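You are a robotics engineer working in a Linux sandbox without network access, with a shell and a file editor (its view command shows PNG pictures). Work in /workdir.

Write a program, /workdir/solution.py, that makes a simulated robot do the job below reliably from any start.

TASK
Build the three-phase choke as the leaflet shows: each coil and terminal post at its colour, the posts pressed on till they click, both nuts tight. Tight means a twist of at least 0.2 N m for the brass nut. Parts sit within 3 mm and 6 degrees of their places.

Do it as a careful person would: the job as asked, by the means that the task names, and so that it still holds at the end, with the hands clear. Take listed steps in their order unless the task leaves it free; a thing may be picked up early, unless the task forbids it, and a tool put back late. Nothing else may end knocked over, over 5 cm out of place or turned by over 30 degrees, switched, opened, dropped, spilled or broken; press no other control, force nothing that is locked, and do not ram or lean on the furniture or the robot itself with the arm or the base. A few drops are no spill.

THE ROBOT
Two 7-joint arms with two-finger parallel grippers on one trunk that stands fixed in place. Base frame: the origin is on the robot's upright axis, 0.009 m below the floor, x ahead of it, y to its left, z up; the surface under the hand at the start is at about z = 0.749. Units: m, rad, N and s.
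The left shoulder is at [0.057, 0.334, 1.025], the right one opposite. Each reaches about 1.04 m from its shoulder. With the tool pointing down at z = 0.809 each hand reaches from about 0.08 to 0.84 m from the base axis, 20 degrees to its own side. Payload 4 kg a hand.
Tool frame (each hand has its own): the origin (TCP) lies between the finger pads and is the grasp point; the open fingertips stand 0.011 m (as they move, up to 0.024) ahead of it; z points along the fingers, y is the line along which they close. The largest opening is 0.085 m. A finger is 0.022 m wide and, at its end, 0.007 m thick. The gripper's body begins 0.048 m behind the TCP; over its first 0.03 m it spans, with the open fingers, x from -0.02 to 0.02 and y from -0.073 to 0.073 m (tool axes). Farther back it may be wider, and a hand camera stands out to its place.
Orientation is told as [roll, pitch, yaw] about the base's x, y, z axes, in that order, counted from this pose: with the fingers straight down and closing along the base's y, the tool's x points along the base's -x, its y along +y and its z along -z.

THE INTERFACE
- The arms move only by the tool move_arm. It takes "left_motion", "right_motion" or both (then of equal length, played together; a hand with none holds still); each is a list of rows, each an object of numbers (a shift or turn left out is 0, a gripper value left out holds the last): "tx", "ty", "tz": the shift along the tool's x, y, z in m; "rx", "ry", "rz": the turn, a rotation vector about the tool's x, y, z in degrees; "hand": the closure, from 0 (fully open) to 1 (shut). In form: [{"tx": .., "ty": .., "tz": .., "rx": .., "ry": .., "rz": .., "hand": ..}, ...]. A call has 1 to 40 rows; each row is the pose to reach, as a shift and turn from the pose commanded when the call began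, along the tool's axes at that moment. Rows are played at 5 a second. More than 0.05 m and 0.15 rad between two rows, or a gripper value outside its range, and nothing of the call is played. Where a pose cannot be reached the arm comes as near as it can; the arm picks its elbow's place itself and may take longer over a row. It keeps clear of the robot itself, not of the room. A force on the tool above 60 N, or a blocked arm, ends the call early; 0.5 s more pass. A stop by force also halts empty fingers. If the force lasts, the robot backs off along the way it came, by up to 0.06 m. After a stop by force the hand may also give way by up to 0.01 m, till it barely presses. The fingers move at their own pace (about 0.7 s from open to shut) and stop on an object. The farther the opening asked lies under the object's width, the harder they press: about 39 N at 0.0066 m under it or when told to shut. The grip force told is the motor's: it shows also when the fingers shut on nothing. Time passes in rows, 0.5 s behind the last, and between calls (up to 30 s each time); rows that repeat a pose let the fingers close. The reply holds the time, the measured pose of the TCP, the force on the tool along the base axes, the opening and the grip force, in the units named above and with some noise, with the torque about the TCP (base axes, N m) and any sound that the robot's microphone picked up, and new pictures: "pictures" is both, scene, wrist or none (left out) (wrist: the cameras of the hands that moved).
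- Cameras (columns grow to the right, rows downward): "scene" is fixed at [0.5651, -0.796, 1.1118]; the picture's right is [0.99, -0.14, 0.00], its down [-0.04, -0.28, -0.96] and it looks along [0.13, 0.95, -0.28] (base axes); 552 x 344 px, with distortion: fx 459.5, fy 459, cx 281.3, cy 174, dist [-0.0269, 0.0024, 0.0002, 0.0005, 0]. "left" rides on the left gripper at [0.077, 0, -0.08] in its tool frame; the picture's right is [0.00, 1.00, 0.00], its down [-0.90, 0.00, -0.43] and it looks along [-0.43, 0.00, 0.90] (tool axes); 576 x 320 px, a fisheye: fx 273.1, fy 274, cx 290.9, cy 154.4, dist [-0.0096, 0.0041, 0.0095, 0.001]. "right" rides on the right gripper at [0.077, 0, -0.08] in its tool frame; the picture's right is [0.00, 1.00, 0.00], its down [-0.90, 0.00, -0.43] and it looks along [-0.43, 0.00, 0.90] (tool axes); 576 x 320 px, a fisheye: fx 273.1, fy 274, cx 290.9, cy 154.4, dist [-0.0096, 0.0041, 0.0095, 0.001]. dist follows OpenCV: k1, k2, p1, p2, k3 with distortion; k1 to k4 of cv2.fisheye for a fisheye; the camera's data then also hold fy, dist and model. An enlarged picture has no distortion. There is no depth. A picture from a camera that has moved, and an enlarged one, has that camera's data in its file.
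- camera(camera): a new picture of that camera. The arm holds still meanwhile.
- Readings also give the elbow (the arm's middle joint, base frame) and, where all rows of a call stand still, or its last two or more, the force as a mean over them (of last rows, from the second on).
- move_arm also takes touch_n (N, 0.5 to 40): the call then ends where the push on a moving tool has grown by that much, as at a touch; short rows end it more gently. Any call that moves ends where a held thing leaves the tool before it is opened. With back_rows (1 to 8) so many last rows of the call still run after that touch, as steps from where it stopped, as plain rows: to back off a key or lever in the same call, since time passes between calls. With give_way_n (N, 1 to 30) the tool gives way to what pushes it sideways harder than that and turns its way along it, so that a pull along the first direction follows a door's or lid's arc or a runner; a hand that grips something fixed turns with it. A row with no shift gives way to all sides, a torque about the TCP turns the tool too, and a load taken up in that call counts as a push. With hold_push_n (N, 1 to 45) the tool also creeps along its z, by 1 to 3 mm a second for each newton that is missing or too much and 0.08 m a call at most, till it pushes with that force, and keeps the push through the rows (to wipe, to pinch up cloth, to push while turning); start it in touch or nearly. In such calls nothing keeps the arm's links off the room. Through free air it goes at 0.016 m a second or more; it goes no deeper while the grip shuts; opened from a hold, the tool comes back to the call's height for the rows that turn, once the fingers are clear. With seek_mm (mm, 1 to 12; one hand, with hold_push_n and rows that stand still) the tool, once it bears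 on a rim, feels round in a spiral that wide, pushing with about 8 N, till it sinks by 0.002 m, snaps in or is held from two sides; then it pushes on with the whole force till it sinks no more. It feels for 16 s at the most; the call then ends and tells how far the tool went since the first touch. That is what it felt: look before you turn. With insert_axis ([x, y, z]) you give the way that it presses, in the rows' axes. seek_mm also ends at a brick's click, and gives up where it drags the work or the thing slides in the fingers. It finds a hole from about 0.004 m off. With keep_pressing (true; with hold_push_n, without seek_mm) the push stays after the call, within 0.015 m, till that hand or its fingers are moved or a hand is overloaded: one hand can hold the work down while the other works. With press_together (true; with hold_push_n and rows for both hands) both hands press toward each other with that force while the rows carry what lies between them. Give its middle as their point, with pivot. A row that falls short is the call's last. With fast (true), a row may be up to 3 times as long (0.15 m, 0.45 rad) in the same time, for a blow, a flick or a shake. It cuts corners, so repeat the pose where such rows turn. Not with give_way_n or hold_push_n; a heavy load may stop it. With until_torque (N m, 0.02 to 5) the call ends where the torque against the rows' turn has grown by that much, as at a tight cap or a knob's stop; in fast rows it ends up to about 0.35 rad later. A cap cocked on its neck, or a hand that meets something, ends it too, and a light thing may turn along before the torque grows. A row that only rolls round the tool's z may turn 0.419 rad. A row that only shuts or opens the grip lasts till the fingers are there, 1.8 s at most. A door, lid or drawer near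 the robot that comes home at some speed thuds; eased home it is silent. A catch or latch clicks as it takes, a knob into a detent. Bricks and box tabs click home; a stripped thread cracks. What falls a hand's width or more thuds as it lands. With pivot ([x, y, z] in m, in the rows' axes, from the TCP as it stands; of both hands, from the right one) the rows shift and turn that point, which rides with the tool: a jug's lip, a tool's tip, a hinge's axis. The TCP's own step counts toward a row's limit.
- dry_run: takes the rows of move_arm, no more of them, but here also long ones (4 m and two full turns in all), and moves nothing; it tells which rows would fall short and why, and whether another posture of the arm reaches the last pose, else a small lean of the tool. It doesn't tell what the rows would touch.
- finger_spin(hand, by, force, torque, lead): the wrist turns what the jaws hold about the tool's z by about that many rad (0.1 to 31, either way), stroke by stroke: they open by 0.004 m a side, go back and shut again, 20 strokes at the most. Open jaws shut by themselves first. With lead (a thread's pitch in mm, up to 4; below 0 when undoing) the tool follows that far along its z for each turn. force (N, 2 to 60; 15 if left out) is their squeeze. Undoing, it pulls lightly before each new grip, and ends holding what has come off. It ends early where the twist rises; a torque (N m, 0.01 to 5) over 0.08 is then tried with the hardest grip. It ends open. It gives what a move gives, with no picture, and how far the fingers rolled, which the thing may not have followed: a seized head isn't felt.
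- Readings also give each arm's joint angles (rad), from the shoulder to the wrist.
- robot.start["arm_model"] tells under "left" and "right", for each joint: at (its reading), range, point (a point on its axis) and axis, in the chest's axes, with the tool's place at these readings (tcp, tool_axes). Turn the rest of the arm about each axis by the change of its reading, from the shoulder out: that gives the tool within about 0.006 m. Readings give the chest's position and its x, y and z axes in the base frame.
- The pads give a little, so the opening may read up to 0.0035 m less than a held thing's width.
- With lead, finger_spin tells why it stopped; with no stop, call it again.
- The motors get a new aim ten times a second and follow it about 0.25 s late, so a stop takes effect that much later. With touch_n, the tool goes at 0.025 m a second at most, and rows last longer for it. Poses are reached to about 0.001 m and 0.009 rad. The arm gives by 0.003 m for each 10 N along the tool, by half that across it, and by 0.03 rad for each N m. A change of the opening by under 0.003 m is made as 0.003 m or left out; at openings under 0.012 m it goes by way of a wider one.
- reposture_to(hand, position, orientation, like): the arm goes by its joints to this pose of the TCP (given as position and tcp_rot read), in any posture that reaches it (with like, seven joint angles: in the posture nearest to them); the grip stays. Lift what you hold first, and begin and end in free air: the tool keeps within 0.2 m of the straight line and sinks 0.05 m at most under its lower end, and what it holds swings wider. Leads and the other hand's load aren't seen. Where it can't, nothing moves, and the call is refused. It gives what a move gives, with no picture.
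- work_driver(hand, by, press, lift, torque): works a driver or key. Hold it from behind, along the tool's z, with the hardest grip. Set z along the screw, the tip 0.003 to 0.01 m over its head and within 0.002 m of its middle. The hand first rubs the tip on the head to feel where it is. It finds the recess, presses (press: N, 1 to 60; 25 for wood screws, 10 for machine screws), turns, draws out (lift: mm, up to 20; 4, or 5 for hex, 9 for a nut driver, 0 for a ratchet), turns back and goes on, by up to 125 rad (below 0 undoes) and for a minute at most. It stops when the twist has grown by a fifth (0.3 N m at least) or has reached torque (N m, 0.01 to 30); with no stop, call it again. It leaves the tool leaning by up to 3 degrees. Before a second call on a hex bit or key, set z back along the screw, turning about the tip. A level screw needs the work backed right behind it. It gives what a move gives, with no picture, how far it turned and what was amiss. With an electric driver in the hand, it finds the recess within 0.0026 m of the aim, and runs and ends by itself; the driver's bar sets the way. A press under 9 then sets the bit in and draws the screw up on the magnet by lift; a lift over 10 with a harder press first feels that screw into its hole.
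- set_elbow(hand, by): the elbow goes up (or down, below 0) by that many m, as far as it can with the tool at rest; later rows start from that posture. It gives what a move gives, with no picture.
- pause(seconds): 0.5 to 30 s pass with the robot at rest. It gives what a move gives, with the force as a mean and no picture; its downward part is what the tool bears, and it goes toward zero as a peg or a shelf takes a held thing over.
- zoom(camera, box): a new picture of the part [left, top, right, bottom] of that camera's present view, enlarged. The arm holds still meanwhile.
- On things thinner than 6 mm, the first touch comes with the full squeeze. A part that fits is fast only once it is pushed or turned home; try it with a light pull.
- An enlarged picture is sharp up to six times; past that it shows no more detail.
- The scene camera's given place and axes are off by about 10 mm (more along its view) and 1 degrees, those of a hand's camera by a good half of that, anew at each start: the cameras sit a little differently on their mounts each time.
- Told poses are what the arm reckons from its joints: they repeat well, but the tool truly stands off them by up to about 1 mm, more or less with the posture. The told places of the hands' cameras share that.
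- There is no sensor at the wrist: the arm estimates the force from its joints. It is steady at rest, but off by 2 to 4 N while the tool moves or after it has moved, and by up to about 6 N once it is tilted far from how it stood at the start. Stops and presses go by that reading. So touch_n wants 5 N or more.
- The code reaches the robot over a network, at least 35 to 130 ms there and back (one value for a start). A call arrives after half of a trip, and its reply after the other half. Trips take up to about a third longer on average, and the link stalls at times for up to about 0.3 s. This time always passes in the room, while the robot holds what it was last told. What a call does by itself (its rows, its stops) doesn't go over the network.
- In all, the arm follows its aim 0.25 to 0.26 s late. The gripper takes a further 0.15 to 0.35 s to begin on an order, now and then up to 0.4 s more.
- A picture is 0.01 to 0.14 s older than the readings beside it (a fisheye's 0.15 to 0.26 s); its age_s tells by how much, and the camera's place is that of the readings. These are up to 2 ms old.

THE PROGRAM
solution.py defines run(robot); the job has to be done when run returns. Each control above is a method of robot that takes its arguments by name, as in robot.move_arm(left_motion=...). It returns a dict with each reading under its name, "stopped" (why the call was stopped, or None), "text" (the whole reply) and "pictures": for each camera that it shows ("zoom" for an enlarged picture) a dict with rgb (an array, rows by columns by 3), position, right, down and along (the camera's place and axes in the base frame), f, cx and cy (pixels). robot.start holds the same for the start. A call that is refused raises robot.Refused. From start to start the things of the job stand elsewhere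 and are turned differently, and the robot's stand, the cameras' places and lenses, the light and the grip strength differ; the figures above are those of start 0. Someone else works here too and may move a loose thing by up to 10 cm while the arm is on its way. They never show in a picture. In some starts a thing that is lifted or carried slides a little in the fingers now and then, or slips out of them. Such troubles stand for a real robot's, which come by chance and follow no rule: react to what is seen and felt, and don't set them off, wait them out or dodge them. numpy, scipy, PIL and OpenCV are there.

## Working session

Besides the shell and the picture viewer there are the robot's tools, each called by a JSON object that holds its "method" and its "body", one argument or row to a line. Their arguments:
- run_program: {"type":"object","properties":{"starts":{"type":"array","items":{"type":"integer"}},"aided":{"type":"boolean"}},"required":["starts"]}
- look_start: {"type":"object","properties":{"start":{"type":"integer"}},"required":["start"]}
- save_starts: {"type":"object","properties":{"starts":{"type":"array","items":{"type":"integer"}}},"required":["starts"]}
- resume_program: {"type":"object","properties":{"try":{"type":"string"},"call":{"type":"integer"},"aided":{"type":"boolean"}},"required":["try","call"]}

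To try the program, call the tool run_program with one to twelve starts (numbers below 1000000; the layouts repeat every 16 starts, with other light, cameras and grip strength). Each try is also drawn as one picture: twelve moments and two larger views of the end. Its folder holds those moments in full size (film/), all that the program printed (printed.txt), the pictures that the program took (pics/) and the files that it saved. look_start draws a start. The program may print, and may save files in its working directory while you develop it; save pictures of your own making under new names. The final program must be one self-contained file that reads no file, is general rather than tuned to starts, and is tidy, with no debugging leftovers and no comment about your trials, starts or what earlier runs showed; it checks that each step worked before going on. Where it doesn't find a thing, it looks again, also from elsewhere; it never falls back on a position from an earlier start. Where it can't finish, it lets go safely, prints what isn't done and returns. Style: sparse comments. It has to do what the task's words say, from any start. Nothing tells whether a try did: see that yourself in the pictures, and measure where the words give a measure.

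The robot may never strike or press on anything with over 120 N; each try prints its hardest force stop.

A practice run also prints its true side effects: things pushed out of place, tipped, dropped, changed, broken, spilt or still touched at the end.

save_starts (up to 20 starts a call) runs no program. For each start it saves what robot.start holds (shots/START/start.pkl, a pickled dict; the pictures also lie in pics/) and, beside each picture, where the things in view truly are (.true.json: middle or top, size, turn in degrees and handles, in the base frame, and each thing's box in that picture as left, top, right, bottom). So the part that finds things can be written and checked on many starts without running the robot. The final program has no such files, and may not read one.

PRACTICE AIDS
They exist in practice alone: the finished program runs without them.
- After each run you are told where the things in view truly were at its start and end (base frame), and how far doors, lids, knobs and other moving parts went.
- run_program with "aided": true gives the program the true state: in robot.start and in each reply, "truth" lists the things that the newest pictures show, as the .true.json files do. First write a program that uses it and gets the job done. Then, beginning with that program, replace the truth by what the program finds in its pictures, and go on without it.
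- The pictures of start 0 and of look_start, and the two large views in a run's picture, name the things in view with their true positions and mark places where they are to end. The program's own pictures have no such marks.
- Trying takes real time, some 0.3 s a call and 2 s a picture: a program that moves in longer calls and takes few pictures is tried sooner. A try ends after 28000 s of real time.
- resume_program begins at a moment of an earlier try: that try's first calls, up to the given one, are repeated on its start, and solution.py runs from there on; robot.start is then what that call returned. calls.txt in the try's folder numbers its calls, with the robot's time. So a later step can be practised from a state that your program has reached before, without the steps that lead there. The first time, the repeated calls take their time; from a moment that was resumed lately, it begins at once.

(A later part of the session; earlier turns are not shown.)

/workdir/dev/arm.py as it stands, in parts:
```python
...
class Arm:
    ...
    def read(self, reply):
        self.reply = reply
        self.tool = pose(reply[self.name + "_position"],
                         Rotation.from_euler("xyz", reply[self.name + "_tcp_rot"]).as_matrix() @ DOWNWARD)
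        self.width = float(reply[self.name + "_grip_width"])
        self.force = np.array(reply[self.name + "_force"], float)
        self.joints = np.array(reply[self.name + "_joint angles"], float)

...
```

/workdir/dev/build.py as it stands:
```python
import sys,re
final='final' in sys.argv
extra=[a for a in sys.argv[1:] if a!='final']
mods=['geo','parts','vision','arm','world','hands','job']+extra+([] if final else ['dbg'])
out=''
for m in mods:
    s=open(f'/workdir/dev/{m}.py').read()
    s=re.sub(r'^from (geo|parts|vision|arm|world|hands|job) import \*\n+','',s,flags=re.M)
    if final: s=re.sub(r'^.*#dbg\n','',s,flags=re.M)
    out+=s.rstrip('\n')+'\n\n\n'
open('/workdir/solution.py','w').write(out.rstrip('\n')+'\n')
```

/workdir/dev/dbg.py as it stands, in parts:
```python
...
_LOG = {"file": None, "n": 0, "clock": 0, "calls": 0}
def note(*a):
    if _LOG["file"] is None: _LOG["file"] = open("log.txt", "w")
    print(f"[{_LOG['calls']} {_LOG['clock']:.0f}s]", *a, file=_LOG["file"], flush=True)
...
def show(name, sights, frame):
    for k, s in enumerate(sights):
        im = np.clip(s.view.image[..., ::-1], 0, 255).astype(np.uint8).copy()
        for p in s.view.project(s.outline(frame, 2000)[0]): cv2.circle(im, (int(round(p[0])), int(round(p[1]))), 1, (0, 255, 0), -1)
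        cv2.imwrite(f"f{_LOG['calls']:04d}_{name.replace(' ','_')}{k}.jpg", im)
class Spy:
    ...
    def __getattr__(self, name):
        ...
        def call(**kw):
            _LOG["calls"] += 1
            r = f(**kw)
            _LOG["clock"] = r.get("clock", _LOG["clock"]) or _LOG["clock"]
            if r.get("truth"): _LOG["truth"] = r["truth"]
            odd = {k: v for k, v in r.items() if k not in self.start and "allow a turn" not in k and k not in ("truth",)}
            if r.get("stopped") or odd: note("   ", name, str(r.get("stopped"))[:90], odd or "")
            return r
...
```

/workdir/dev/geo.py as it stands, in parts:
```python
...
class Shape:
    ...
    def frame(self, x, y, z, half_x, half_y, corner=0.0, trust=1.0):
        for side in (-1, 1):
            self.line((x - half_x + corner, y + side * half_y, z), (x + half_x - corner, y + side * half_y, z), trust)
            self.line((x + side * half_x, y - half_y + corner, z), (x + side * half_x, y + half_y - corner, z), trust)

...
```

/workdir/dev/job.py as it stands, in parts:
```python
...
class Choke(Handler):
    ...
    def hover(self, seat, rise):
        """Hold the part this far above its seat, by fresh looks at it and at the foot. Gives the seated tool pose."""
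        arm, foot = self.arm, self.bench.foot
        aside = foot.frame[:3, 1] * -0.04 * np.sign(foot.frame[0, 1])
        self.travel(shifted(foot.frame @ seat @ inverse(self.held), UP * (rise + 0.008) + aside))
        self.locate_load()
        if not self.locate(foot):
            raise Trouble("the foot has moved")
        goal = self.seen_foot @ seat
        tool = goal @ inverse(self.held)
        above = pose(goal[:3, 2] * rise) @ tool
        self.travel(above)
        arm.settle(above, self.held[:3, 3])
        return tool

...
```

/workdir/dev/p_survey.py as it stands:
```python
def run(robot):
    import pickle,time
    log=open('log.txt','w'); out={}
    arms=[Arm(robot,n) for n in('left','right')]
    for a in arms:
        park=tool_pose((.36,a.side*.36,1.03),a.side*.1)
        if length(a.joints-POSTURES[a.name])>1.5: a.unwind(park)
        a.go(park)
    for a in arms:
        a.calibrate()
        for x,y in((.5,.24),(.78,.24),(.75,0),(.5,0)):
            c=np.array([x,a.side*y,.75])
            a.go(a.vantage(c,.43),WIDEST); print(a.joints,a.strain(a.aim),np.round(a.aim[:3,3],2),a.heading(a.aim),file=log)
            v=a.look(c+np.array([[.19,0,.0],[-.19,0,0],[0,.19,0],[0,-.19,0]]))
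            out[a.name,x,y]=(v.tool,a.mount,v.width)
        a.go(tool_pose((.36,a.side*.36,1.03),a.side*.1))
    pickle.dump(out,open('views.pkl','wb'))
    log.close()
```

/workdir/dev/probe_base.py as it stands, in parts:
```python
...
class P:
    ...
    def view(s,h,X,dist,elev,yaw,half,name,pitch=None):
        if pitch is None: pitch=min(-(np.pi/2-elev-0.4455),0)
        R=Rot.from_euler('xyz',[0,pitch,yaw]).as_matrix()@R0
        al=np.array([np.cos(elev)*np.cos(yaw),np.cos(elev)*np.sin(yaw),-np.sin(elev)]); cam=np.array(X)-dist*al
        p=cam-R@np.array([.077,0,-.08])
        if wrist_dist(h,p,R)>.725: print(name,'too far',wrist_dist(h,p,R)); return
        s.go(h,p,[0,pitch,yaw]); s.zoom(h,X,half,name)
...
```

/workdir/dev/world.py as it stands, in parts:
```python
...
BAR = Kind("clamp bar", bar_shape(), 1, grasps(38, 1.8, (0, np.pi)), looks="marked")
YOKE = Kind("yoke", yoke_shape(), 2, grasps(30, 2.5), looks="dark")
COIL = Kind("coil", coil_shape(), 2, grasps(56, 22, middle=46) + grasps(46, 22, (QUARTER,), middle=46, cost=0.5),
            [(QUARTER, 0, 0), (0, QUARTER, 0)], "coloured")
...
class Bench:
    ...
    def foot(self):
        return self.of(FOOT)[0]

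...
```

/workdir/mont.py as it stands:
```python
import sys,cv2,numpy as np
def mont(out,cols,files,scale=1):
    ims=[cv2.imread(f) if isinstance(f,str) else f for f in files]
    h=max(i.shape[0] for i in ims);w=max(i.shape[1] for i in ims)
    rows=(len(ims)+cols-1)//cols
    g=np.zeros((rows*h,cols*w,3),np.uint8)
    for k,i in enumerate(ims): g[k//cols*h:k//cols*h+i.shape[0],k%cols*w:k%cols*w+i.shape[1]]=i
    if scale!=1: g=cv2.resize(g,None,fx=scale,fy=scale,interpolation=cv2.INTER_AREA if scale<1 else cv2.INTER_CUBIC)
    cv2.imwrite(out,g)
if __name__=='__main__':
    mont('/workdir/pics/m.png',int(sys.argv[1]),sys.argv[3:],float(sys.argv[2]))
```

```bash
cd /workdir && grep -v candidate runs/009_start2/log.txt | sed 's/np.float64//g; s/array//g' | cut -c1-210 | head -150; ls runs/009_start2/*.jpg | tail -5
```

```text
[2 5s]     move_arm None {'left_mean force': [-0.37, -3.38, 0.15], 'right_mean force': [0.91, 0.03, -0.57]}
[3 5s]     zoom None {'2.58 times; it has an f, cx and cy of its own': ''}
[4 5s]     zoom None {'2.59 times; it has an f, cx and cy of its own': ''}
[5 7s]     move_arm None {'left_mean force': [-0.36, -3.38, 0.12], 'right_mean force': [0.95, 0.04, -0.56]}
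[6 7s]     zoom None {'2.79 times; it has an f, cx and cy of its own': ''}
[8 12s]     move_arm None {'left_mean force': [-1.39, 0.24, 0.11], 'right_mean force': [1.0, 1.54, -0.11]}
[9 12s]     zoom None {'2.62 times; it has an f, cx and cy of its own': ''}
[10 12s]     zoom None {'2.63 times; it has an f, cx and cy of its own': ''}
[11 15s]     move_arm None {'left_mean force': [-1.41, 0.27, 0.09], 'right_mean force': [1.08, 1.19, -0.16]}
[12 15s]     zoom None {'2.82 times; it has an f, cx and cy of its own': ''}
[13 20s]     move_arm None {'left_mean force': [-1.89, -1.93, -1.39], 'right_mean force': [1.33, 1.4, 0.15]}
[14 20s]     zoom None {'2.11 times; it has an f, cx and cy of its own': ''}
[15 24s]     move_arm None {'left_mean force': [-1.99, -0.77, 0.05], 'right_mean force': [1.12, 1.24, -0.07]}
[16 24s]     zoom None {'2.11 times; it has an f, cx and cy of its own': ''}
[17 28s]     move_arm None {'left_mean force': [-2.62, -0.35, -0.95], 'right_mean force': [1.15, 1.18, -0.14]}
[18 28s]     zoom None {'2.16 times; it has an f, cx and cy of its own': ''}
[19 32s]     move_arm None {'left_mean force': [-1.24, -2.67, 0.09], 'right_mean force': [1.37, 1.42, 0.21]}
[20 32s]     zoom None {'2.22 times; it has an f, cx and cy of its own': ''}
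[21 38s]     move_arm None {'left_mean force': [-0.53, -1.21, -0.76], 'right_mean force': [1.63, 0.79, 0.65]}
[22 43s]     move_arm None {'left_mean force': [-1.55, 0.48, -0.7], 'right_mean force': [1.59, 0.36, 0.3]}
[23 43s]     zoom None {'2.12 times; it has an f, cx and cy of its own': ''}
[24 47s]     move_arm None {'left_mean force': [-1.2, -0.37, -0.12], 'right_mean force': [1.39, 0.74, 0.68]}
[25 47s]     zoom None {'2.10 times; it has an f, cx and cy of its own': ''}
[26 51s]     move_arm None {'left_mean force': [-1.23, -0.02, -0.6], 'right_mean force': [1.69, 0.17, 0.81]}
[27 51s]     zoom None {'2.17 times; it has an f, cx and cy of its own': ''}
[28 55s]     move_arm None {'left_mean force': [-1.21, 0.6, -1.31], 'right_mean force': [1.32, 0.98, -0.7]}
[29 55s]     zoom None {'2.23 times; it has an f, cx and cy of its own': ''}
[29 55s] plan sleeve direct left 0.3 ((-0.2617788530337677), ([-0.0775, -0.2889,  0.    ])) ((0.005725692725383702), ([ 0.0024, -0.299 ,  0.    ]))
[30 92s]     move_arm None {'left_mean force': [-1.18, -2.31, -0.46], 'right_mean force': [1.32, 1.62, -0.21]}
[31 100s]     move_arm None {'left_mean force': [-0.89, -1.36, 0.26], 'right_mean force': [1.52, 0.62, 0.34]}
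[32 100s]     zoom None {'3.80 times; it has an f, cx and cy of its own': ''}
[32 100s]   locate sleeve 0.88 moved [-0.6 -0.3  0. ] [0 0 0] at [685.5  23.1 746.7] [0 1 0]
[33 101s]     settle [ 0.3  1.8 -5.8] [-0.13 -0.36 -0.58]
[34 102s]     settle [0.1 0.9 3.2] [-0.03 -0.36 -0.38]
[37 108s]     move_arm None {'left_mean force': [-0.96, -0.6, -0.43], 'right_mean force': [1.56, 0.58, 0.34]}
[37 108s]   grip 0.0148 [-1.1 -0.7 -0.3] off [ 0.1 -0.5  0.1] [ 3 -3  4]
[39 114s]     move_arm None {'left_mean force': [-1.0, -2.28, -1.48], 'right_mean force': [1.93, 1.11, -0.1]}
[40 114s]     zoom None {'3.02 times; it has an f, cx and cy of its own': ''}
[40 114s]   in hand sleeve 0.9 moved [ 0.09  0.09 -0.84] [-2.  1.  1.]
[41 114s]     zoom None {'1.91 times; it has an f, cx and cy of its own': ''}
[41 114s]   locate foot 0.87 moved [ 0.3 -0.6 -0.2] [0 0 1] at [590.3  -8.8 740.6] [   -1     1 -1564]
[42 117s]     move_arm None {'left_mean force': [-1.14, -0.97, -0.35], 'right_mean force': [1.94, 1.02, -0.09]}
[43 118s]     move_arm None {'left_mean force': [-1.4, -1.39, -0.2], 'right_mean force': [1.97, 1.05, -0.1]}
[43 118s]     settle [1.3 1.9 1.6] [-0.2  -0.    0.02]
[46 130s]     move_arm stopped in row 6 (left hand): the force on the tool changed by as much as was asked; the c {'stopped in row 6 (left hand)': "the force on the tool changed by as much as was asked; the com
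[46 130s]   sank sleeve True 0.9 [-0.  -0.6  0.9] [ 0  0 -1] [ 1.  -0.1 -0.1]
[47 131s]     move_arm None {'left_mean force': [1.06, -0.49, -0.46], 'right_mean force': [1.99, 1.17, 0.03]}
[49 133s]     zoom None {'3.72 times; it has an f, cx and cy of its own': ''}
[49 133s]   locate sleeve 0.97 moved [ 0.3 -0.2 -0.1] [1 2 0] at [590.1  76.1 745.4] [  1   3 269]
[49 133s] plan sleeve direct left 0.3 ((-0.261994783588412), ([-0.0763, -0.2895, -0.    ])) ((-0.5167358583072921), ([-0.1475, -0.2599, -0.    ]))
[50 137s]     move_arm None {'left_mean force': [-1.88, 0.25, -1.75], 'right_mean force': [2.04, 1.48, -0.14]}
[51 137s]     zoom None {'3.75 times; it has an f, cx and cy of its own': ''}
[51 137s]   locate sleeve 0.92 moved [ 0.1 -0.4  0.5] [-1 -1  0] at [707.3 -24.1 747.1] [0 0 0]
[52 138s]     settle [-1.6 -0.  -2.7] [ 0.09  0.74 -0.08]
[55 145s]     move_arm None {'left_mean force': [-2.3, -0.3, -0.23], 'right_mean force': [2.04, 1.44, -0.15]}
[55 145s]   grip 0.0148 [-2.3 -0.4 -0.3] off [-0.  -0.5 -0.2] [-2  0 -2]
[57 151s]     move_arm None {'left_mean force': [-0.58, 0.04, -1.82], 'right_mean force': [1.96, 1.3, -0.39]}
[58 151s]     zoom None {'3.06 times; it has an f, cx and cy of its own': ''}
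[58 151s]   in hand sleeve 0.9 moved [ 0.11  0.18 -0.24] [-2. -1.  1.]
[59 151s]     zoom None {'1.47 times; it has an f, cx and cy of its own': ''}
[59 151s]   locate foot 0.85 moved [-0.1  0.4  0.7] [-1  1  0] at [590.8  -8.7 741.4] [    0     2 -1564]
[60 154s]     move_arm None {'left_mean force': [-2.17, 0.29, -0.69], 'right_mean force': [1.88, 1.28, -0.35]}
[61 155s]     settle [ 1.1  2.2 -0.8] [ 0.23  0.21 -0.12]
[64 166s]     move_arm stopped in row 7 (left hand): the force on the tool changed by as much as was asked; the c {'stopped in row 7 (left hand)': "the force on the tool changed by as much as was asked; the com
[64 166s]   sank sleeve True 0.3 [ 0.5 -0.3  0.3] [-1 -2  1] [-1.  -1.1  1.4]
[65 168s]     move_arm None {'left_mean force': [-0.93, -1.24, 1.03], 'right_mean force': [1.81, 1.21, -0.43]}
[67 170s]     zoom None {'3.76 times; it has an f, cx and cy of its own': ''}
[67 170s]   locate sleeve 0.95 moved [0.2 0.1 0.2] [4 8 0] at [591.6 -93.7 746.3] [   5    8 -255]
[67 170s] plan pack direct left 0.01 ((-0.013107976906534535), ([ 0.0002,  0.001 , -0.    ])) ((0.007073819312287899), ([ 0.0007,  0.001 , -0.    ]))
[68 175s]     move_arm None {'left_mean force': [-3.49, -0.29, -0.3], 'right_mean force': [1.63, 1.19, -0.03]}
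[69 175s]     zoom None {'1.78 times; it has an f, cx and cy of its own': ''}
[69 175s]   locate pack 0.87 moved [-0.5 -0.4  0.6] [ 1 -1  0] at [678.4 197.6 747. ] [   3    1 1557]
[70 177s]     settle [ 2.2 -0.1 -1.6] [-0.25  0.68 -0.29]
[73 184s]     move_arm None {'left_mean force': [-0.42, -2.68, 0.67], 'right_mean force': [1.64, 1.2, -0.01]}
[73 184s]   grip 0.02 [-0.1 -3.3  1. ] off [-0.2  0.2 -0. ] [ 2  0 -2]
[75 191s]     move_arm None {'left_mean force': [0.22, -0.28, -4.75], 'right_mean force': [1.62, 1.15, -0.04]}
[76 191s]     zoom None {'1.42 times; it has an f, cx and cy of its own': ''}
[76 191s]   in hand pack 0.86 moved [-0.26 -0.09 -0.39] [ 2. -5. -0.]
[77 191s]     zoom None {'1.05 times; it has an f, cx and cy of its own': ''}
[77 191s]   locate foot 0.81 moved [ 0.4 -0.4 -0.1] [-1 -1 -1] at [590.3  -9.  741.2] [   -1     2 -1564]
[78 194s]     move_arm None {'left_mean force': [-1.56, -1.36, -4.95], 'right_mean force': [1.58, 1.13, -0.06]}
[79 195s]     settle [ 2.6  2.7 -1.4] [-0.12 -0.27 -0.18]
[81 201s]     move_arm stopped in row 20 (left hand): the force on the tool changed by as much as was asked; the  {'stopped in row 20 (left hand)': "the force on the tool changed by as much as was asked; the co
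[81 201s]   sank pack True 0.5 [ 0.4 -0.2  0.5] [-5  2 -1] [-1.3 -1.3 -1.1]
[82 202s]     move_arm None {'left_mean force': [-1.02, -2.11, 1.01], 'right_mean force': [1.54, 1.14, -0.07]}
[84 204s]     zoom None {'1.76 times; it has an f, cx and cy of its own': ''}
[84 204s]   locate pack 0.87 moved [ 1.  -0.2 -0.3] [ 1 -1 -1] at [601.2  -8.  745.7] [   3    0 1576]
[84 204s] plan pack direct left 0.63 ((-0.013107976906534535), ([ 0.0002,  0.001 , -0.    ])) ((0.006572530324830517), ([0.0007, 0.001 , 0.    ]))
[85 209s]     move_arm None {'left_mean force': [-0.76, -1.73, 0.05], 'right_mean force': [1.53, 1.16, -0.05]}
[86 209s]     zoom None {'1.79 times; it has an f, cx and cy of its own': ''}
[86 209s]   locate pack 0.86 moved [-0.3 -0.5  0.8] [ 1  0 -1] at [722.6 197.2 747.2] [   2    1 1557]
[87 210s]     settle [-1.7  3.  -3.8] [ 0.12 -0.02  0.14]
[88 212s]     settle [ 5.2 -4.1  5.2] [ 0.12 -0.02  0.34]
[89 212s]     settle [-1.7  5.  -3.8] [-0.18 -0.22 -0.16]
[93 220s]     move_arm None {'left_mean force': [-0.57, -1.48, 0.21], 'right_mean force': [1.44, 1.21, -0.02]}
[93 220s]   grip 0.02 [-0.5 -1.6  0.2] off [-0.6 -0.5 -0. ] [-2  9  5]
[95 228s]     move_arm None {'left_mean force': [-1.71, -1.3, -4.65], 'right_mean force': [1.24, 1.5, 0.0]}
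[96 228s]     zoom None {'1.42 times; it has an f, cx and cy of its own': ''}
[96 228s]   in hand pack 0.8 moved [-0.21  0.02  0.01] [ 1. -3. -2.]
[97 228s]     zoom None {'1.53 times; it has an f, cx and cy of its own': ''}
[97 228s]   locate foot 0.8 moved [ 0.  -0.1 -0.2] [-1  0  0] at [590.2  -9.1 741.1] [   -1     2 -1565]
[98 230s]     move_arm None {'left_mean force': [-2.04, -0.44, -4.76], 'right_mean force': [1.23, 1.57, -0.01]}
[99 231s]     settle [1.4 0.1 2.1] [-0.01 -0.03  0.36]
[101 240s]     move_arm stopped in row 34 (left hand): the force on the tool changed by as much as was asked; the  {'stopped in row 34 (left hand)': "the force on the tool changed by as much as was asked; the c
[101 240s]   sank pack True 0.3 [ 0.1 -0.6  0.3] [ 0  1 -2] [-1.6 -0.6 -1.6]
[102 242s]     move_arm None {'left_mean force': [-1.69, 0.03, 1.17], 'right_mean force': [1.27, 1.64, 0.02]}
[104 244s]     zoom None {'1.77 times; it has an f, cx and cy of its own': ''}
[104 244s]   locate pack 0.85 moved [ 0.6 -0.4 -0. ] [ 1 -1 -2] at [590.7  -8.5 745.9] [   3    1 1575]
[104 244s] plan pack direct left 0.81 ((-0.01313024908762328), ([-0.0024, -0.199 ,  0.    ])) ((0.006105644355623774), ([ 0.0019, -0.199 , -0.    ]))
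[105 248s]     move_arm None {'left_mean force': [-0.52, -0.99, -1.67], 'right_mean force': [0.97, 0.96, -0.56]}
[106 248s]     zoom None {'1.82 times; it has an f, cx and cy of its own': ''}
[106 248s]   locate pack 0.9 moved [-0.4 -0.2  0.5] [ 1 -1  0] at [766.2 196.5 746.9] [   2    1 1557]
[107 250s]     settle [ 0.2 -0.   0.6] [-0.06 -0.35  0.75]
[110 256s]     move_arm None {'left_mean force': [-1.92, 0.11, 0.41], 'right_mean force': [0.96, 0.97, -0.56]}
[110 256s]   grip 0.02 [-1.6 -0.2  0.5] off [ 0.4 -0.5  0.1] [0 0 0]
[112 264s]     move_arm None {'left_mean force': [-1.16, -1.89, -4.02], 'right_mean force': [0.95, 1.07, -0.55]}
[113 264s]     zoom None {'1.51 times; it has an f, cx and cy of its own': ''}
[113 264s]   in hand pack 0.86 moved [-0.17 -0.1  -0.07] [ 2.  1. -2.]
[114 264s]     zoom None {'1.72 times; it has an f, cx and cy of its own': ''}
[114 264s]   locate foot 0.86 moved [-0.2  0.2 -0. ] [-2  0  0] at [590.5  -8.9 741.1] [   -2     3 -1564]
[115 267s]     move_arm None {'left_mean force': [-2.04, -0.99, -4.57], 'right_mean force': [0.97, 1.16, -0.55]}
[116 268s]     settle [ 2.5 -1.3  2.6] [ 0.05  0.47 -0.16]
[118 276s]     move_arm stopped in row 36 (left hand): the force on the tool changed by as much as was asked; the  {'stopped in row 36 (left hand)': "the force on the tool changed by as much as was asked; the c
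[118 276s]   sank pack True 0.2 [-0.2 -0.5  0.2] [-1  1 -2] [-3.2 -1.1 -1.5]
[119 278s]     move_arm None {'left_mean force': [-3.53, -1.19, 0.61], 'right_mean force': [0.98, 1.17, -0.53]}
[121 280s]     zoom None {'1.81 times; it has an f, cx and cy of its own': ''}
[121 280s]   locate pack 0.9 moved [-0.1 -0.6 -0.3] [ 1 -1 -2] at [580.4  -9.  745.6] [   2    0 1576]
[121 280s] squeeze 0.006052931355459487 left ((0.006504678023178556), ([0.0007, 0.001 , 0.    ]))
[122 282s]     move_arm None {'left_mean force': [-0.97, -0.41, 0.26], 'right_mean force': [0.98, 0.73, -0.95]}
[123 282s]     zoom None {'0.89 times; it has an f, cx and cy of its own': ''}
[123 282s]   locate foot 0.83 moved [ 0.3  0.5 -0. ] [-2  0  0] at [591.   -9.2 741. ] [   -1     3 -1564]
[124 284s]     settle [ 1.2 -2.2 -2.5] [-0.48  0.42  0.56]
[127 290s]     move_arm None {'left_mean force': [-1.57, -1.12, 2.08], 'right_mean force': [1.04, 0.72, -1.01]}
[127 290s]   squeezed 0.02 [-1.8 -0.8  3.4] [-0.2  0.4 -0.1] [ 1  2 -2]
[128 292s]     move_arm None {'left_mean force': [-1.52, -1.28, 1.91], 'right_mean force': [1.07, 0.74, -0.98]}
[130 294s]     zoom None {'1.63 times; it has an f, cx and cy of its own': ''}
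[130 294s] squeeze 0.27255500092855306 left ((1.5773296241796424), ([ 0.0007,  0.001 , -0.    ]))
[131 298s]     move_arm None {'left_mean force': [-1.3, -1.77, -3.03], 'right_mean force': [0.98, 0.85, -0.87]}
[132 298s]     zoom None {'1.35 times; it has an f, cx and cy of its own': ''}
[132 298s]   locate foot 0.89 moved [ 0.7 -0.5  0.5] [-2 -6  0] at [590.5  -9.9 741.5] [   -6    -2 -1564]
[133 300s]     settle [-4.9 -1.1  3.5] [ 0.09 -0.59  0.24]
[134 301s]     settle [ 4.1 -0.1 -1.5] [-0.01 -0.39  0.34]
[137 312s]     move_arm None {'left_mean force': [-0.73, -1.3, 0.63], 'right_mean force': [1.01, 0.85, -0.81]}
[137 312s]   squeezed 0.03 [-0.5 -1.3  0.3] [ 0.1  0.1 -0.2] [ 0  4 -1]
[138 313s]     move_arm None {'left_mean force': [-0.81, -1.95, 1.19], 'right_mean force': [0.99, 0.84, -0.8]}
[140 315s]     zoom None {'1.95 times; it has an f, cx and cy of its own': ''}
[140 315s] plan red coil direct right 0.57 ((-1.7240870283085434), ([-0.0023, -0.0013,  0.    ])) ((-1.5640787107573098), ([ 0.0007,  0.001 , -0.    ]))
[141 322s]     move_arm None {'left_mean force': [-2.15, -1.34, -0.01], 'right_mean force': [1.07, 1.3, -0.54]}
[142 328s]     move_arm None {'left_mean force': [-1.22, -1.33, -1.32], 'right_mean force': [0.68, 1.54, 0.08]}
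[143 328s]     zoom None {'3.00 times; it has an f, cx and cy of its own': ''}
runs/009_start2/f0213_foot0.jpg
runs/009_start2/f0220_yoke0.jpg
runs/009_start2/f0222_clamp_bar0.jpg
runs/009_start2/f0229_held_clamp_bar0.jpg
runs/009_start2/f0230_foot0.jpg
```

```bash
cd /workdir && cat > lg.sh <<'E'
#!/bin/bash
grep -v -e candidate -e "mean force': \[[^}]*right_mean[^}]*}$" -e "times; it has" -e settle -e "changed by as much" runs/$1/log.txt | sed 's/np.float64//g; s/array//g; s/  */ /g; s/\[ /[/g' | cut -c1-${2:-170}
E
chmod +x lg.sh; ./lg.sh 009_start2 | tail -36; P=runs/009_start2; python3 mont.py 3 .9 $P/f0229_held* $P/f0230_foot0.jpg $P/f0213_foot0.jpg $(ls $P/*held_red_coil*) $(ls $P/*held_pack* | tail -1) $P/pics/140_zoom.png
```

```text
[130 294s] squeeze 0.27255500092855306 left ((1.5773296241796424), ([0.0007, 0.001 , -0. ]))
[132 298s] locate foot 0.89 moved [0.7 -0.5 0.5] [-2 -6 0] at [590.5 -9.9 741.5] [-6 -2 -1564]
[137 312s] squeezed 0.03 [-0.5 -1.3 0.3] [0.1 0.1 -0.2] [0 4 -1]
[140 315s] plan red coil direct right 0.57 ((-1.7240870283085434), ([-0.0023, -0.0013, 0. ])) ((-1.5640787107573098), ([0.0007, 0.001 , -0. ]))
[143 328s] locate red coil 0.85 moved [-1.5 -0.3 0.5] [0 7 -1] at [418.8 -153.1 741. ] [-8 6 1417]
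[150 339s] grip 0.056 [0. 2. 1.8] off [0.2 0.3 -0. ] [5 -5 5]
[153 346s] in hand red coil 0.82 moved [-0.34 -0.16 0.62] [9. -3. 15.]
[154 346s] locate foot 0.88 moved [-0.8 0.8 -0.8] [-1 -1 1] at [591.3 -9. 740.7] [-2 1 -1563]
[161 360s] sank red coil True -0.3 [-0.4 -0.2 -0.3] [-2 -6 5] [2.2 2.1 -0.5]
[164 364s] locate red coil 0.88 moved [-0. -0. 0.1] [0 3 13] at [591. 40.9 765.6] [-1 3 1591]
[164 364s] plan yellow coil direct right 0.37 ((-1.140095052738991), ([0.0005, -0.0003, -0. ])) ((-1.5628704040969832), ([0.0007, 0.001 , 0. ]))
[166 369s] locate yellow coil 0.75 moved [-1.7 0.2 0.5] [0 20 0] at [547.2 -165.8 741.4] [-20 12 2001]
[173 380s] grip 0.056 [0. 1.6 1.6] off [-0.1 -0.3 -0.6] [0 -3 0]
[176 387s] in hand yellow coil 0.83 moved [-0.07 0.08 0.87] [2. -1. 1.]
[177 387s] locate foot 0.91 moved [0.5 0.2 0.1] [1 -1 0] at [591.5 -9.5 740.7] [-1 0 -1563]
[181 398s] sank yellow coil True -0.1 [-0.1 -0.4 -0.1] [0 0 0] [1.9 0.1 -0.4]
[184 402s] locate yellow coil 0.87 moved [0.4 -0. 0.2] [2 2 0] at [591.6 -9.2 765.7] [1 4 1578]
[184 402s] plan blue coil direct right 0.38 ((-1.3659130230292815), ([0.0003, -0.0019, 0. ])) ((-1.5628608962902457), ([0.0007, 0.001 , 0. ]))
[186 406s] locate blue coil 0.81 moved [-1.6 0.4 -0. ] [0 8 -1] at [641.6 -191.6 740.7] [-8 4 1775]
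[190 415s] grip 0.056 [0.6 1.5 2.5] off [-0.1 0.1 0.1] [4 -2 3]
[193 421s] in hand blue coil 0.84 moved [0.67 -0.11 0.23] [2. -2. 4.]
[194 421s] locate foot 0.95 moved [-0.5 -0.1 0.2] [0 0 1] at [591.4 -9. 740.9] [0 1 -1562]
[200 435s] sank blue coil True -0.6 [-0.1 -0.6 -0.6] [-1 0 -4] [1.3 1.1 -1.7]
[203 438s] locate blue coil 0.86 moved [0.4 -0.8 0.5] [0 2 -2] at [592.7 -58.6 766.2] [0 1 1577]
[203 438s] plan yoke direct right 0.48 ((-1.7563951159973579), ([0.0002, -0.0004, -0. ])) ((-1.5622754225118354), ([0.0007, 0.001 , 0. ]))
[205 444s] locate yoke 0.97 moved [-1.2 -0.3 0.1] [0 1 -1] at [724.3 -208.4 740.9] [-1 0 1384]
[209 451s] grip 0.03 [1.1 0.6 0.6] off [0. 0. 0.3] [3 0 -1]
[212 458s] in hand yoke 0.93 moved [0.12 -0.1 0.31] [1. 1. 0.]
[213 458s] locate foot 0.87 moved [0.1 0.2 -0.4] [-1 0 3] at [591.6 -9.1 740.5] [-1 2 -1559]
[217 467s] sank yoke True 0.2 [0.1 -0.4 0.2] [-1 0 2] [1.7 1.4 -3.7]
[220 470s] locate yoke 0.89 moved [-0.2 -0.7 0.5] [0 1 1] at [592.5 -9.3 825.8] [1 1 1584]
[220 470s] plan clamp bar direct right 1.16 ((-1.570445324452466), ([0.0001, -0. , -0. ])) ((-1.5588057603690744), ([0.0007, 0.001 , 0. ]))
[222 474s] locate clamp bar 0.97 moved [-1.2 -0.7 0.1] [0 1 2] at [486.5 7.6 741.1] [-1 0 1573]
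[226 482s] grip 0.0379 [0.4 1.3 1.6] off [0.3 0.3 0.3] [3 2 -2]
[229 487s] in hand clamp bar 0.94 moved [0.3 -0.03 0.16] [-1. 1. 0.]
[230 487s] locate foot 0.35 moved [-0.1 -0.3 -1. ] [0 0 -7] at [591.3 -9. 739.5] [0 1 -1566][ WARN:0@0.015] global loadsave.cpp:275 findDecoder imread_('runs/009_start2/pics/140_zoom.png'): can't open/read file: check file path/integrity
Traceback (most recent call last):
  File "/workdir/mont.py", line 11, in <module>
    mont('/workdir/pics/m.png',int(sys.argv[1]),sys.argv[3:],float(sys.argv[2]))
    ~~~~^^^^^^^^^^^^^^^^^^^^^^^^^^^^^^^^^^^^^^^^^^^^^^^^^^^^^^^^^^^^^^^^^^^^^^^^
  File "/workdir/mont.py", line 4, in mont
    h=max(i.shape[0] for i in ims);w=max(i.shape[1] for i in ims)
  File "/workdir/mont.py", line 4, in <genexpr>
    h=max(i.shape[0] for i in ims);w=max(i.shape[1] for i in ims)
          ^^^^^^^
AttributeError: 'NoneType' object has no attribute 'shape'
```

View /workdir/pics/m.png

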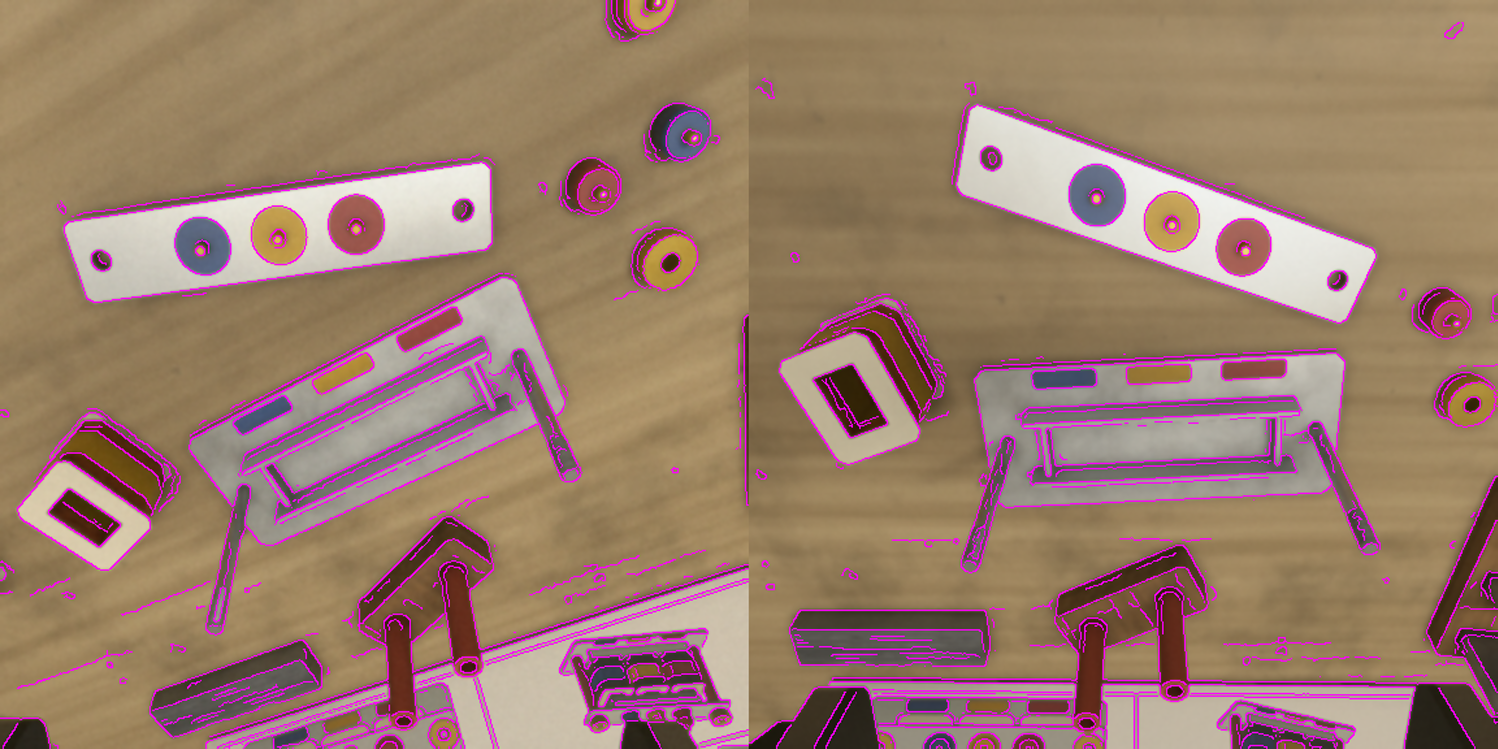

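```bash
cd /workdir && P=runs/009_start2; ls $P/pics | tail -4; ls $P/pics | wc -l; python3 mont.py 3 .85 $P/f0229_held* $P/f0230_foot0.jpg $P/f0213_foot0.jpg $(ls $P/*held_red_coil*) $(ls $P/*held_pack* | tail -1) $P/f0166*
```

```text
264_zoom.json
264_zoom.png
265_zoom.json
265_zoom.png
120
```

View /workdir/pics/m.png

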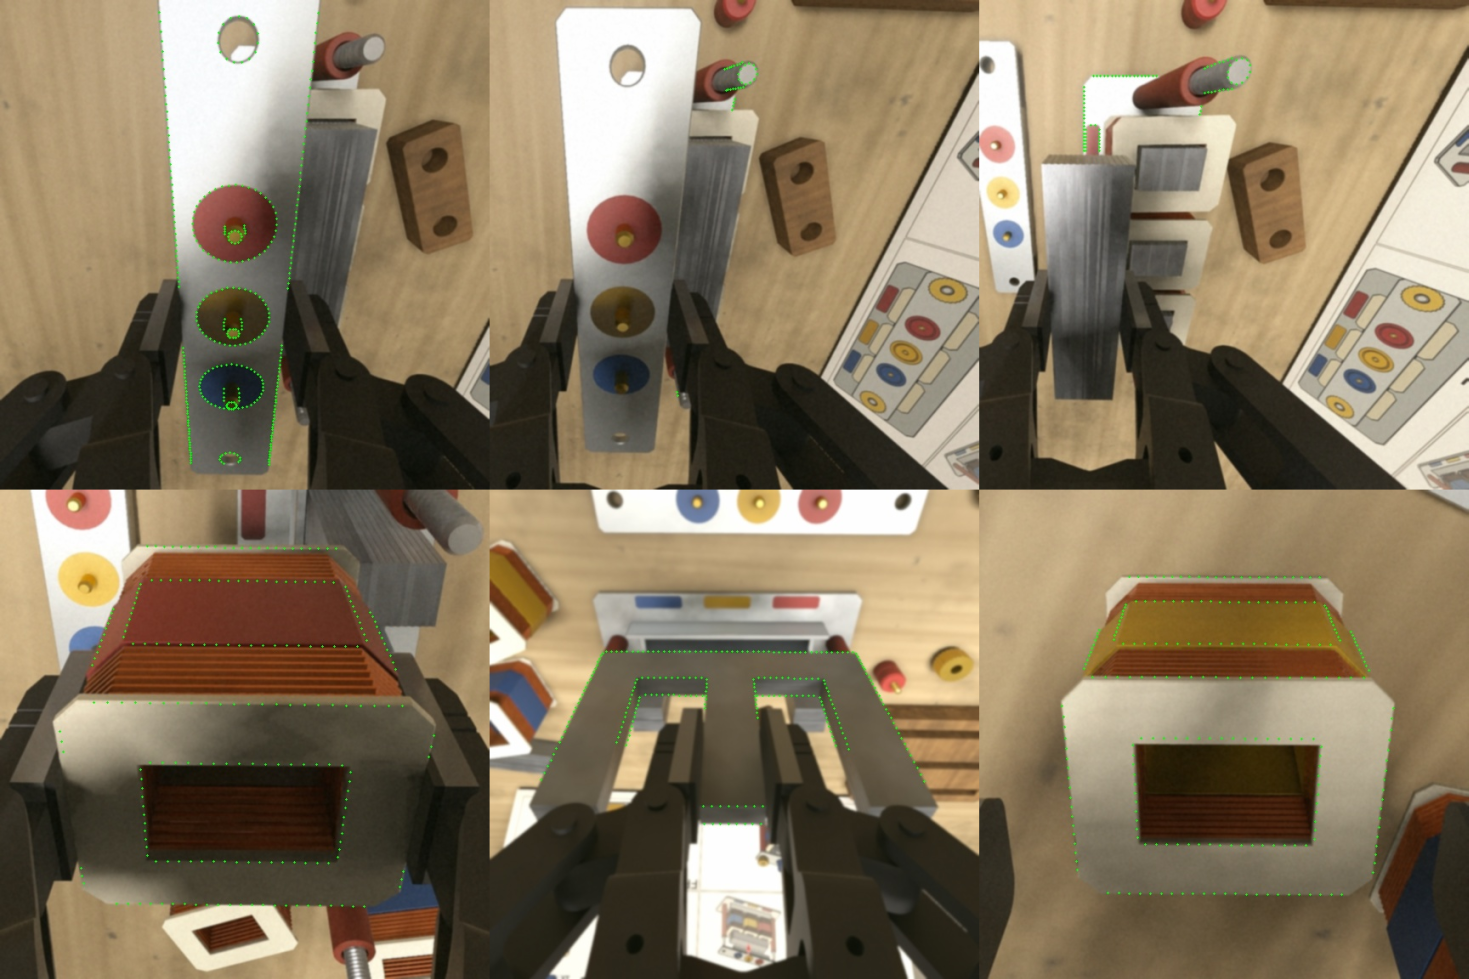

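```bash
cd /workdir && python3 - <<'E'
s=open('dev/job.py').read()
s=s.replace("aside = foot.frame[:3, 1] * -0.04 * np.sign(foot.frame[0, 1])","aside = foot.frame[:3, 1] * -np.sign(foot.frame[0, 1]) * (0.085 if self.load.kind in (COIL, YOKE, BAR) else 0.03)")
open('dev/job.py','w').write(s)
s=open('dev/dbg.py').read()
s=s.replace('''        cv2.imwrite(''','''        import pickle
        with open("fits.pkl", "ab") as f: pickle.dump((_LOG["calls"], name, s.view.f, s.view.centre, s.view.tool, s.view.camera, s.view.width, s.view.camera @ s.to_camera @ frame), f)
        cv2.imwrite(''')
s=s.replace('''and k not in ("truth",)}''','''and k not in ("truth",) and "mean force" not in k and "times; it has" not in k and not k.startswith("stopped")}''')
s=s.replace('''if r.get("stopped") or odd: note("   ", name, str(r.get("stopped"))[:90], odd or "")''','''if (r.get("stopped") and "changed by as much" not in r["stopped"]) or odd: note("   ", name, str(r.get("stopped"))[:200], odd or "")''')
open('dev/dbg.py','w').write(s)
E
python3 dev/build.py; sed -n '28,36p' runs/009_start2/calls.txt | cut -c1-150
```

```text
28 55.3 s move_arm
29 55.4 s zoom
30 91.6 s move_arm
31 99.6 s move_arm
32 99.7 s zoom
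33 100.9 s move_arm
34 101.9 s move_arm
35 102.9 s move_arm
36 106.9 s move_arm
```

{"method": "run_program", "body": {
  "starts": [2,7],
  "aided": true
}}

```text
start 2: the program ran to its end; ended at 1070 s after 384 calls; force stops 0; side effects: none; picture: runs/010_start2/film.png
truly, at the start (base frame, m): choke foot middle [0.591, -0.009, 0.804], turned -90.0 degrees; lamination pack middle [0.679, 0.197, 0.787], turned -91.0 degrees; lamination pack middle [0.723, 0.197, 0.787], turned -91.0 degrees; lamination pack middle [0.767, 0.196, 0.787], turned -91.0 degrees; red coil middle [0.419, -0.152, 0.769], turned -99.0 degrees; yellow coil middle [0.547, -0.165, 0.769], turned -65.0 degrees; blue coil middle [0.641, -0.191, 0.769], turned -78.0 degrees; yoke pack middle [0.724, -0.208, 0.751], turned -101.0 degrees; clamp bar middle [0.487, 0.008, 0.752], turned -90.0 degrees; insulating sleeve middle [0.685, 0.023, 0.796], turned -65.0 degrees; insulating sleeve middle [0.707, -0.024, 0.796], turned -65.0 degrees; red terminal post middle [0.62, 0.125, 0.756], turned -98.0 degrees; yellow terminal post middle [0.528, 0.199, 0.756], turned -92.0 degrees; blue terminal post middle [0.428, 0.204, 0.756], turned -58.0 degrees; brass nut middle [0.608, 0.173, 0.749], turned -60.0 degrees; brass nut middle [0.479, 0.152, 0.749], turned -123.0 degrees
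truly, at the end (base frame, m): choke foot middle [0.591, -0.009, 0.804], turned -90.0 degrees; lamination pack middle [0.601, -0.01, 0.786], turned -90.0 degrees; lamination pack middle [0.591, -0.01, 0.786], turned -90.0 degrees; lamination pack middle [0.581, -0.01, 0.786], turned -90.0 degrees; red coil middle [0.591, 0.04, 0.794], turned -90.0 degrees; yellow coil middle [0.592, -0.009, 0.794], turned -90.0 degrees; blue coil middle [0.591, -0.059, 0.794], turned -90.0 degrees; yoke pack middle [0.591, -0.012, 0.836], turned -90.0 degrees; clamp bar middle [0.591, -0.009, 0.849], turned -90.0 degrees; insulating sleeve middle [0.592, 0.075, 0.795], turned -65.0 degrees; insulating sleeve middle [0.591, -0.094, 0.795], turned -125.0 degrees; red terminal post middle [0.591, 0.028, 0.865], turned -83.0 degrees; yellow terminal post middle [0.592, -0.009, 0.868], turned -33.0 degrees; blue terminal post middle [0.591, -0.044, 0.868], turned -164.0 degrees; brass nut middle [0.591, 0.076, 0.857], turned -95.0 degrees; brass nut middle [0.592, -0.094, 0.863], turned 41.0 degrees

start 7: the program ran to its end; ended at 439 s after 203 calls; force stops 0; side effects: ch red is still touched; picture: runs/010_start7/film.png
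truly, at the start (base frame, m): choke foot middle [0.606, -0.002, 0.805], turned -91.0 degrees; lamination pack middle [0.654, 0.185, 0.788], turned -77.0 degrees; lamination pack middle [0.697, 0.195, 0.788], turned -77.0 degrees; lamination pack middle [0.739, 0.205, 0.788], turned -77.0 degrees; red coil middle [0.522, -0.235, 0.77], turned -84.0 degrees; yellow coil middle [0.64, -0.149, 0.77], turned -97.0 degrees; blue coil middle [0.625, -0.277, 0.77], turned -72.0 degrees; yoke pack middle [0.713, -0.205, 0.752], turned -85.0 degrees; clamp bar middle [0.471, -0.017, 0.753], turned -89.0 degrees; insulating sleeve middle [0.713, 0.021, 0.797], turned -77.0 degrees; insulating sleeve middle [0.725, -0.03, 0.797], turned -77.0 degrees; red terminal post middle [0.497, 0.148, 0.757], turned -75.0 degrees; yellow terminal post middle [0.529, 0.092, 0.757], turned -59.0 degrees; blue terminal post middle [0.394, 0.228, 0.757], turned -58.0 degrees; brass nut middle [0.579, 0.136, 0.75], turned -56.0 degrees; brass nut middle [0.576, 0.213, 0.75], turned -67.0 degrees
truly, at the end (base frame, m): choke foot middle [0.606, -0.002, 0.805], turned -91.0 degrees; lamination pack middle [0.616, -0.002, 0.787], turned -91.0 degrees; lamination pack middle [0.606, -0.002, 0.787], turned -91.0 degrees; lamination pack middle [0.596, -0.002, 0.787], turned -91.0 degrees; red coil middle [0.607, 0.05, 0.863], turned -90.0 degrees; yellow coil middle [0.64, -0.149, 0.77], turned -97.0 degrees; blue coil middle [0.625, -0.277, 0.77], turned -72.0 degrees; yoke pack middle [0.713, -0.205, 0.752], turned -85.0 degrees; clamp bar middle [0.471, -0.017, 0.753], turned -89.0 degrees; insulating sleeve middle [0.607, 0.083, 0.796], turned -64.0 degrees; insulating sleeve middle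 [0.604, -0.086, 0.796], turned -62.0 degrees; red terminal post middle [0.497, 0.148, 0.757], turned -75.0 degrees; yellow terminal post middle [0.529, 0.092, 0.757], turned -59.0 degrees; blue terminal post middle [0.394, 0.228, 0.757], turned -58.0 degrees; brass nut middle [0.579, 0.136, 0.75], turned -56.0 degrees; brass nut middle [0.576, 0.213, 0.75], turned -67.0 degrees
Not done: the red coil would not go in
```

```bash
cd /workdir; ./lg.sh 010_start2 330 | sed -n '/plan yoke/,$p' | grep -v -e "grip" -e "locate foot" | cut -c1-330; echo; ./lg.sh 010_start7 | sed -n '/squeezed 0.02/,$p'
```

```text
[219 463s] plan yoke direct right 0.48 ((-1.7560738376085068), ([0.0002, -0.0004, 0. ])) ((-1.5635644477278459), ([0.0005, 0.0011, -0. ]))
[221 468s] locate yoke 0.97 moved [-0.8 -0.6 0.2] [0 0 -2] at [724.4 -208.2 741. ] [0 0 1384]
[231 486s] in hand yoke 0.88 moved [-0.03 -0.09 0.49] [1. -0. 1.]
[236 495s] sank yoke True -0.3 [-0. -0.2 -0.3] [0 0 4] [1.2 1.6 -3.3]
[239 498s] locate yoke 0.89 moved [-0.3 -0.5 -0.1] [0 2 2] at [591.3 -9.3 825.8] [0 2 1577]
[239 498s] plan clamp bar direct right 1.16 ((-1.5704652503091547), ([0., -0., -0.])) ((-1.566579794743701), ([0.0005, 0.0011, 0. ]))
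[241 502s] locate clamp bar 0.97 moved [-1. -0.9 0.4] [0 0 2] at [486.7 7.8 741.4] [0 0 1573]
[248 515s] in hand clamp bar 0.93 moved [0.09 0.01 0.33] [-1. -0. 1.]
[253 525s] sank clamp bar True -0.4 [-0.1 -0.3 -0.4] [0 2 2] [2.3 2.1 -2.2]
[256 528s] locate clamp bar 0.94 moved [-0.6 -0.5 -0.3] [0 2 1] at [591.6 -9.6 837. ] [0 2 1581]
[256 528s] plan nut direct left 0.05 ((0.7853981631710032), ([0.0001, 0.0007, -0. ])) ((-0.25291937560352507), ([0.0005, 0.0011, 0. ]))
[259 542s] locate nut 0.73 moved [0.8 -0.4 -0.9] [0 -2 0] at [607.5 173. 739.7] [0 -1 0]
[266 555s] in hand nut 0.79 moved [0.11 -0.01 -1.15] [4. 2. -0.]
[271 563s] sank nut True 7.4 [0.7 -0.1 7.4] [2 1 -2] [-1.5 -0.8 0.7]
[272 622s] finger_spin None {'fingers rolled': 12.915, 'strokes': 5}
[272 622s] spun [0.6 -0.1 5.8] [-2 -8 -354] 0.0384 [-3.2 1. -1.6]
[274 694s] finger_spin None {'fingers rolled': 15.708, 'strokes': 6}
[274 694s] spun [0.1 -0.5 3.4] [-16 3 -354] 0.0384 [-2.8 -1. 0.9]
[276 754s] finger_spin None {'fingers rolled': 12.566, 'strokes': 5}
[276 754s] spun [0.2 -0.5 2.5] [-16 12 -359] 0.0384 [-3.8 -0.6 -0.4]
[278 789s] finger_spin the twist at the wrist rose to the torque asked for {'fingers rolled': 2.094, 'strokes': 4}
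[278 789s] spun [0.2 0.2 2. ] [11 -1 1363] 0.0384 [-2. -0.3 -0.5]
[282 792s] locate nut 0.72 moved [-0.1 -0.5 -1.3] [0 -5 0] at [590.1 75.9 848.3] [-3 -3 -1041]
[282 792s] plan nut direct right 0.0 ((0.523598775528924), ([0.0004, 0.0004, -0. ])) ((0.006277703766663034), ([0.0005, 0.0011, 0. ]))
[285 808s] locate nut 0.78 moved [1.5 -0.6 -0.4] [1 0 0] at [479.3 152.8 740. ] [2 1 0]
[292 822s] in hand nut 0.81 moved [-1.06 0.11 0.9 ] [-2. -19. -0.]
[297 830s] sank nut True 6.1 [0.8 0.5 6.1] [-2 -6 2] [1.5 0.8 0.5]
[298 905s] finger_spin it turns too hard, or the strokes slip, at about 0.37 N m {'fingers rolled': 14.957, 'strokes': 7}
[298 905s] spun [-0.8 -1.5 3.6] [-68 -45 -2711] 0.0392 [1.2 1.2 0.2]
[302 908s] locate nut 0.75 moved [-0.1 -1.3 3.7] [1 0 0] at [590.9 -95.1 853.6] [1 0 -516]
[302 908s] plan red post direct left 0.45 ((0.26180358624373934), ([-0.0776, 0.2897, 0. ])) ((0.5317150516773168), ([-0.1516, 0.2597, -0. ]))
[305 923s] locate red post 0.8 moved [-1.3 -0.5 0.6] [1 1 0] at [618.2 125.4 741.4] [1 1 0]
[315 940s] in hand red post 0.84 moved [-0.91 0.31 -1. ] [-14. 15. -5.]
[320 947s] sank red post True 9.1 [0.4 0. 9.1] [3 1 6] [-0.3 1. 0.4]
[323 950s] in hand red post 0.85 moved [-0.5 -0.27 0.24] [13. -13. 4.]
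[328 959s] sank red post True 2.8 [0.3 0.3 2.8] [2 -3 -1] [-0.9 1.1 1.3]
[329 961s] move_arm None {'heard': 'snap'}
[329 961s] pressed [0.4 0.5 -1.9] [-8 -9 -3] 0.0196 [-11. 10.5 40.2]
[330 962s] eased [0.5 0.6 -1.9] [-7 -8 -3] 0.0196 [-7.5 7.8 26.1]
[333 967s] locate red post 0.87 moved [-0.1 0.7 0.7] [-20 8 0] at [589.8 27.3 850.4] [-20 6 263]
[333 967s] plan yellow post direct left 0.14 ((-1.4992451724538114e-11), ([0.0002, -0. , 0. ])) ((1.0485406870400205), ([0.0005, 0.0011, 0. ]))
[335 971s] locate yellow post 0.92 moved [0.6 -0.6 0.6] [2 -1 0] at [527.9 199.3 741.4] [2 -1 0]
[342 986s] in hand yellow post 0.9 moved [0.31 0.04 -0.62] [-3. -7. -0.]
[350 997s] sank yellow post True 4.1 [0.3 0.3 4.1] [1 -4 7] [-2.1 -0.8 1.2]
[351 1000s] move_arm None {'heard': 'snap'}
[351 1000s] pressed [0.1 -0.1 -1. ] [-14 3 9] 0.02 [-12.4 9.3 39.9]
[352 1001s] eased [0.1 -0.2 -1. ] [-13 3 9] 0.02 [-8.7 6.3 25.9]
[353 1003s] move_arm None {'heard': 'pop'}
[355 1005s] locate yellow post 0.87 moved [0.6 0.2 3.2] [-12 16 0] at [590.5 -9.2 852.9] [-18 8 1049]
[355 1005s] plan blue post direct right 0.12 ((0.7853981636527574), ([0.0002, -0.0003, -0. ])) ((-1.0449143058894275), ([0.0005, 0.0011, 0. ]))
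[358 1022s] locate blue post 0.74 moved [0.6 -0.6 0.2] [4 2 0] at [428. 203.9 741. ] [4 1 0]
[365 1037s] in hand blue post 0.91 moved [0.32 0.06 -0.02] [-3. -9. -0.]
[370 1044s] sank blue post True 10.9 [0.3 0.5 10.9] [0 0 -2] [1.6 1. 1. ]
[373 1047s] in hand blue post 0.91 moved [0.01 -0.01 -0.03] [1. -0. -0.]
[378 1055s] sank blue post True 4.4 [-0.6 0. 4.4] [-1 -1 -2] [0. 0.7 1.4]
[379 1058s] move_arm None {'heard': 'snap'}
[379 1058s] pressed [-0.9 -0.3 -0.5] [4 -4 -2] 0.0196 [-9.4 -5.7 40. ]
[380 1059s] eased [-0.9 -0.3 -0.5] [4 -4 -2] 0.0196 [-3.5 -2.1 25. ]
[383 1063s] locate blue post 0.85 moved [-0.2 0.3 2.9] [5 -20 0] at [591.7 -44.9 852.8] [-15 -18 -1829]
```

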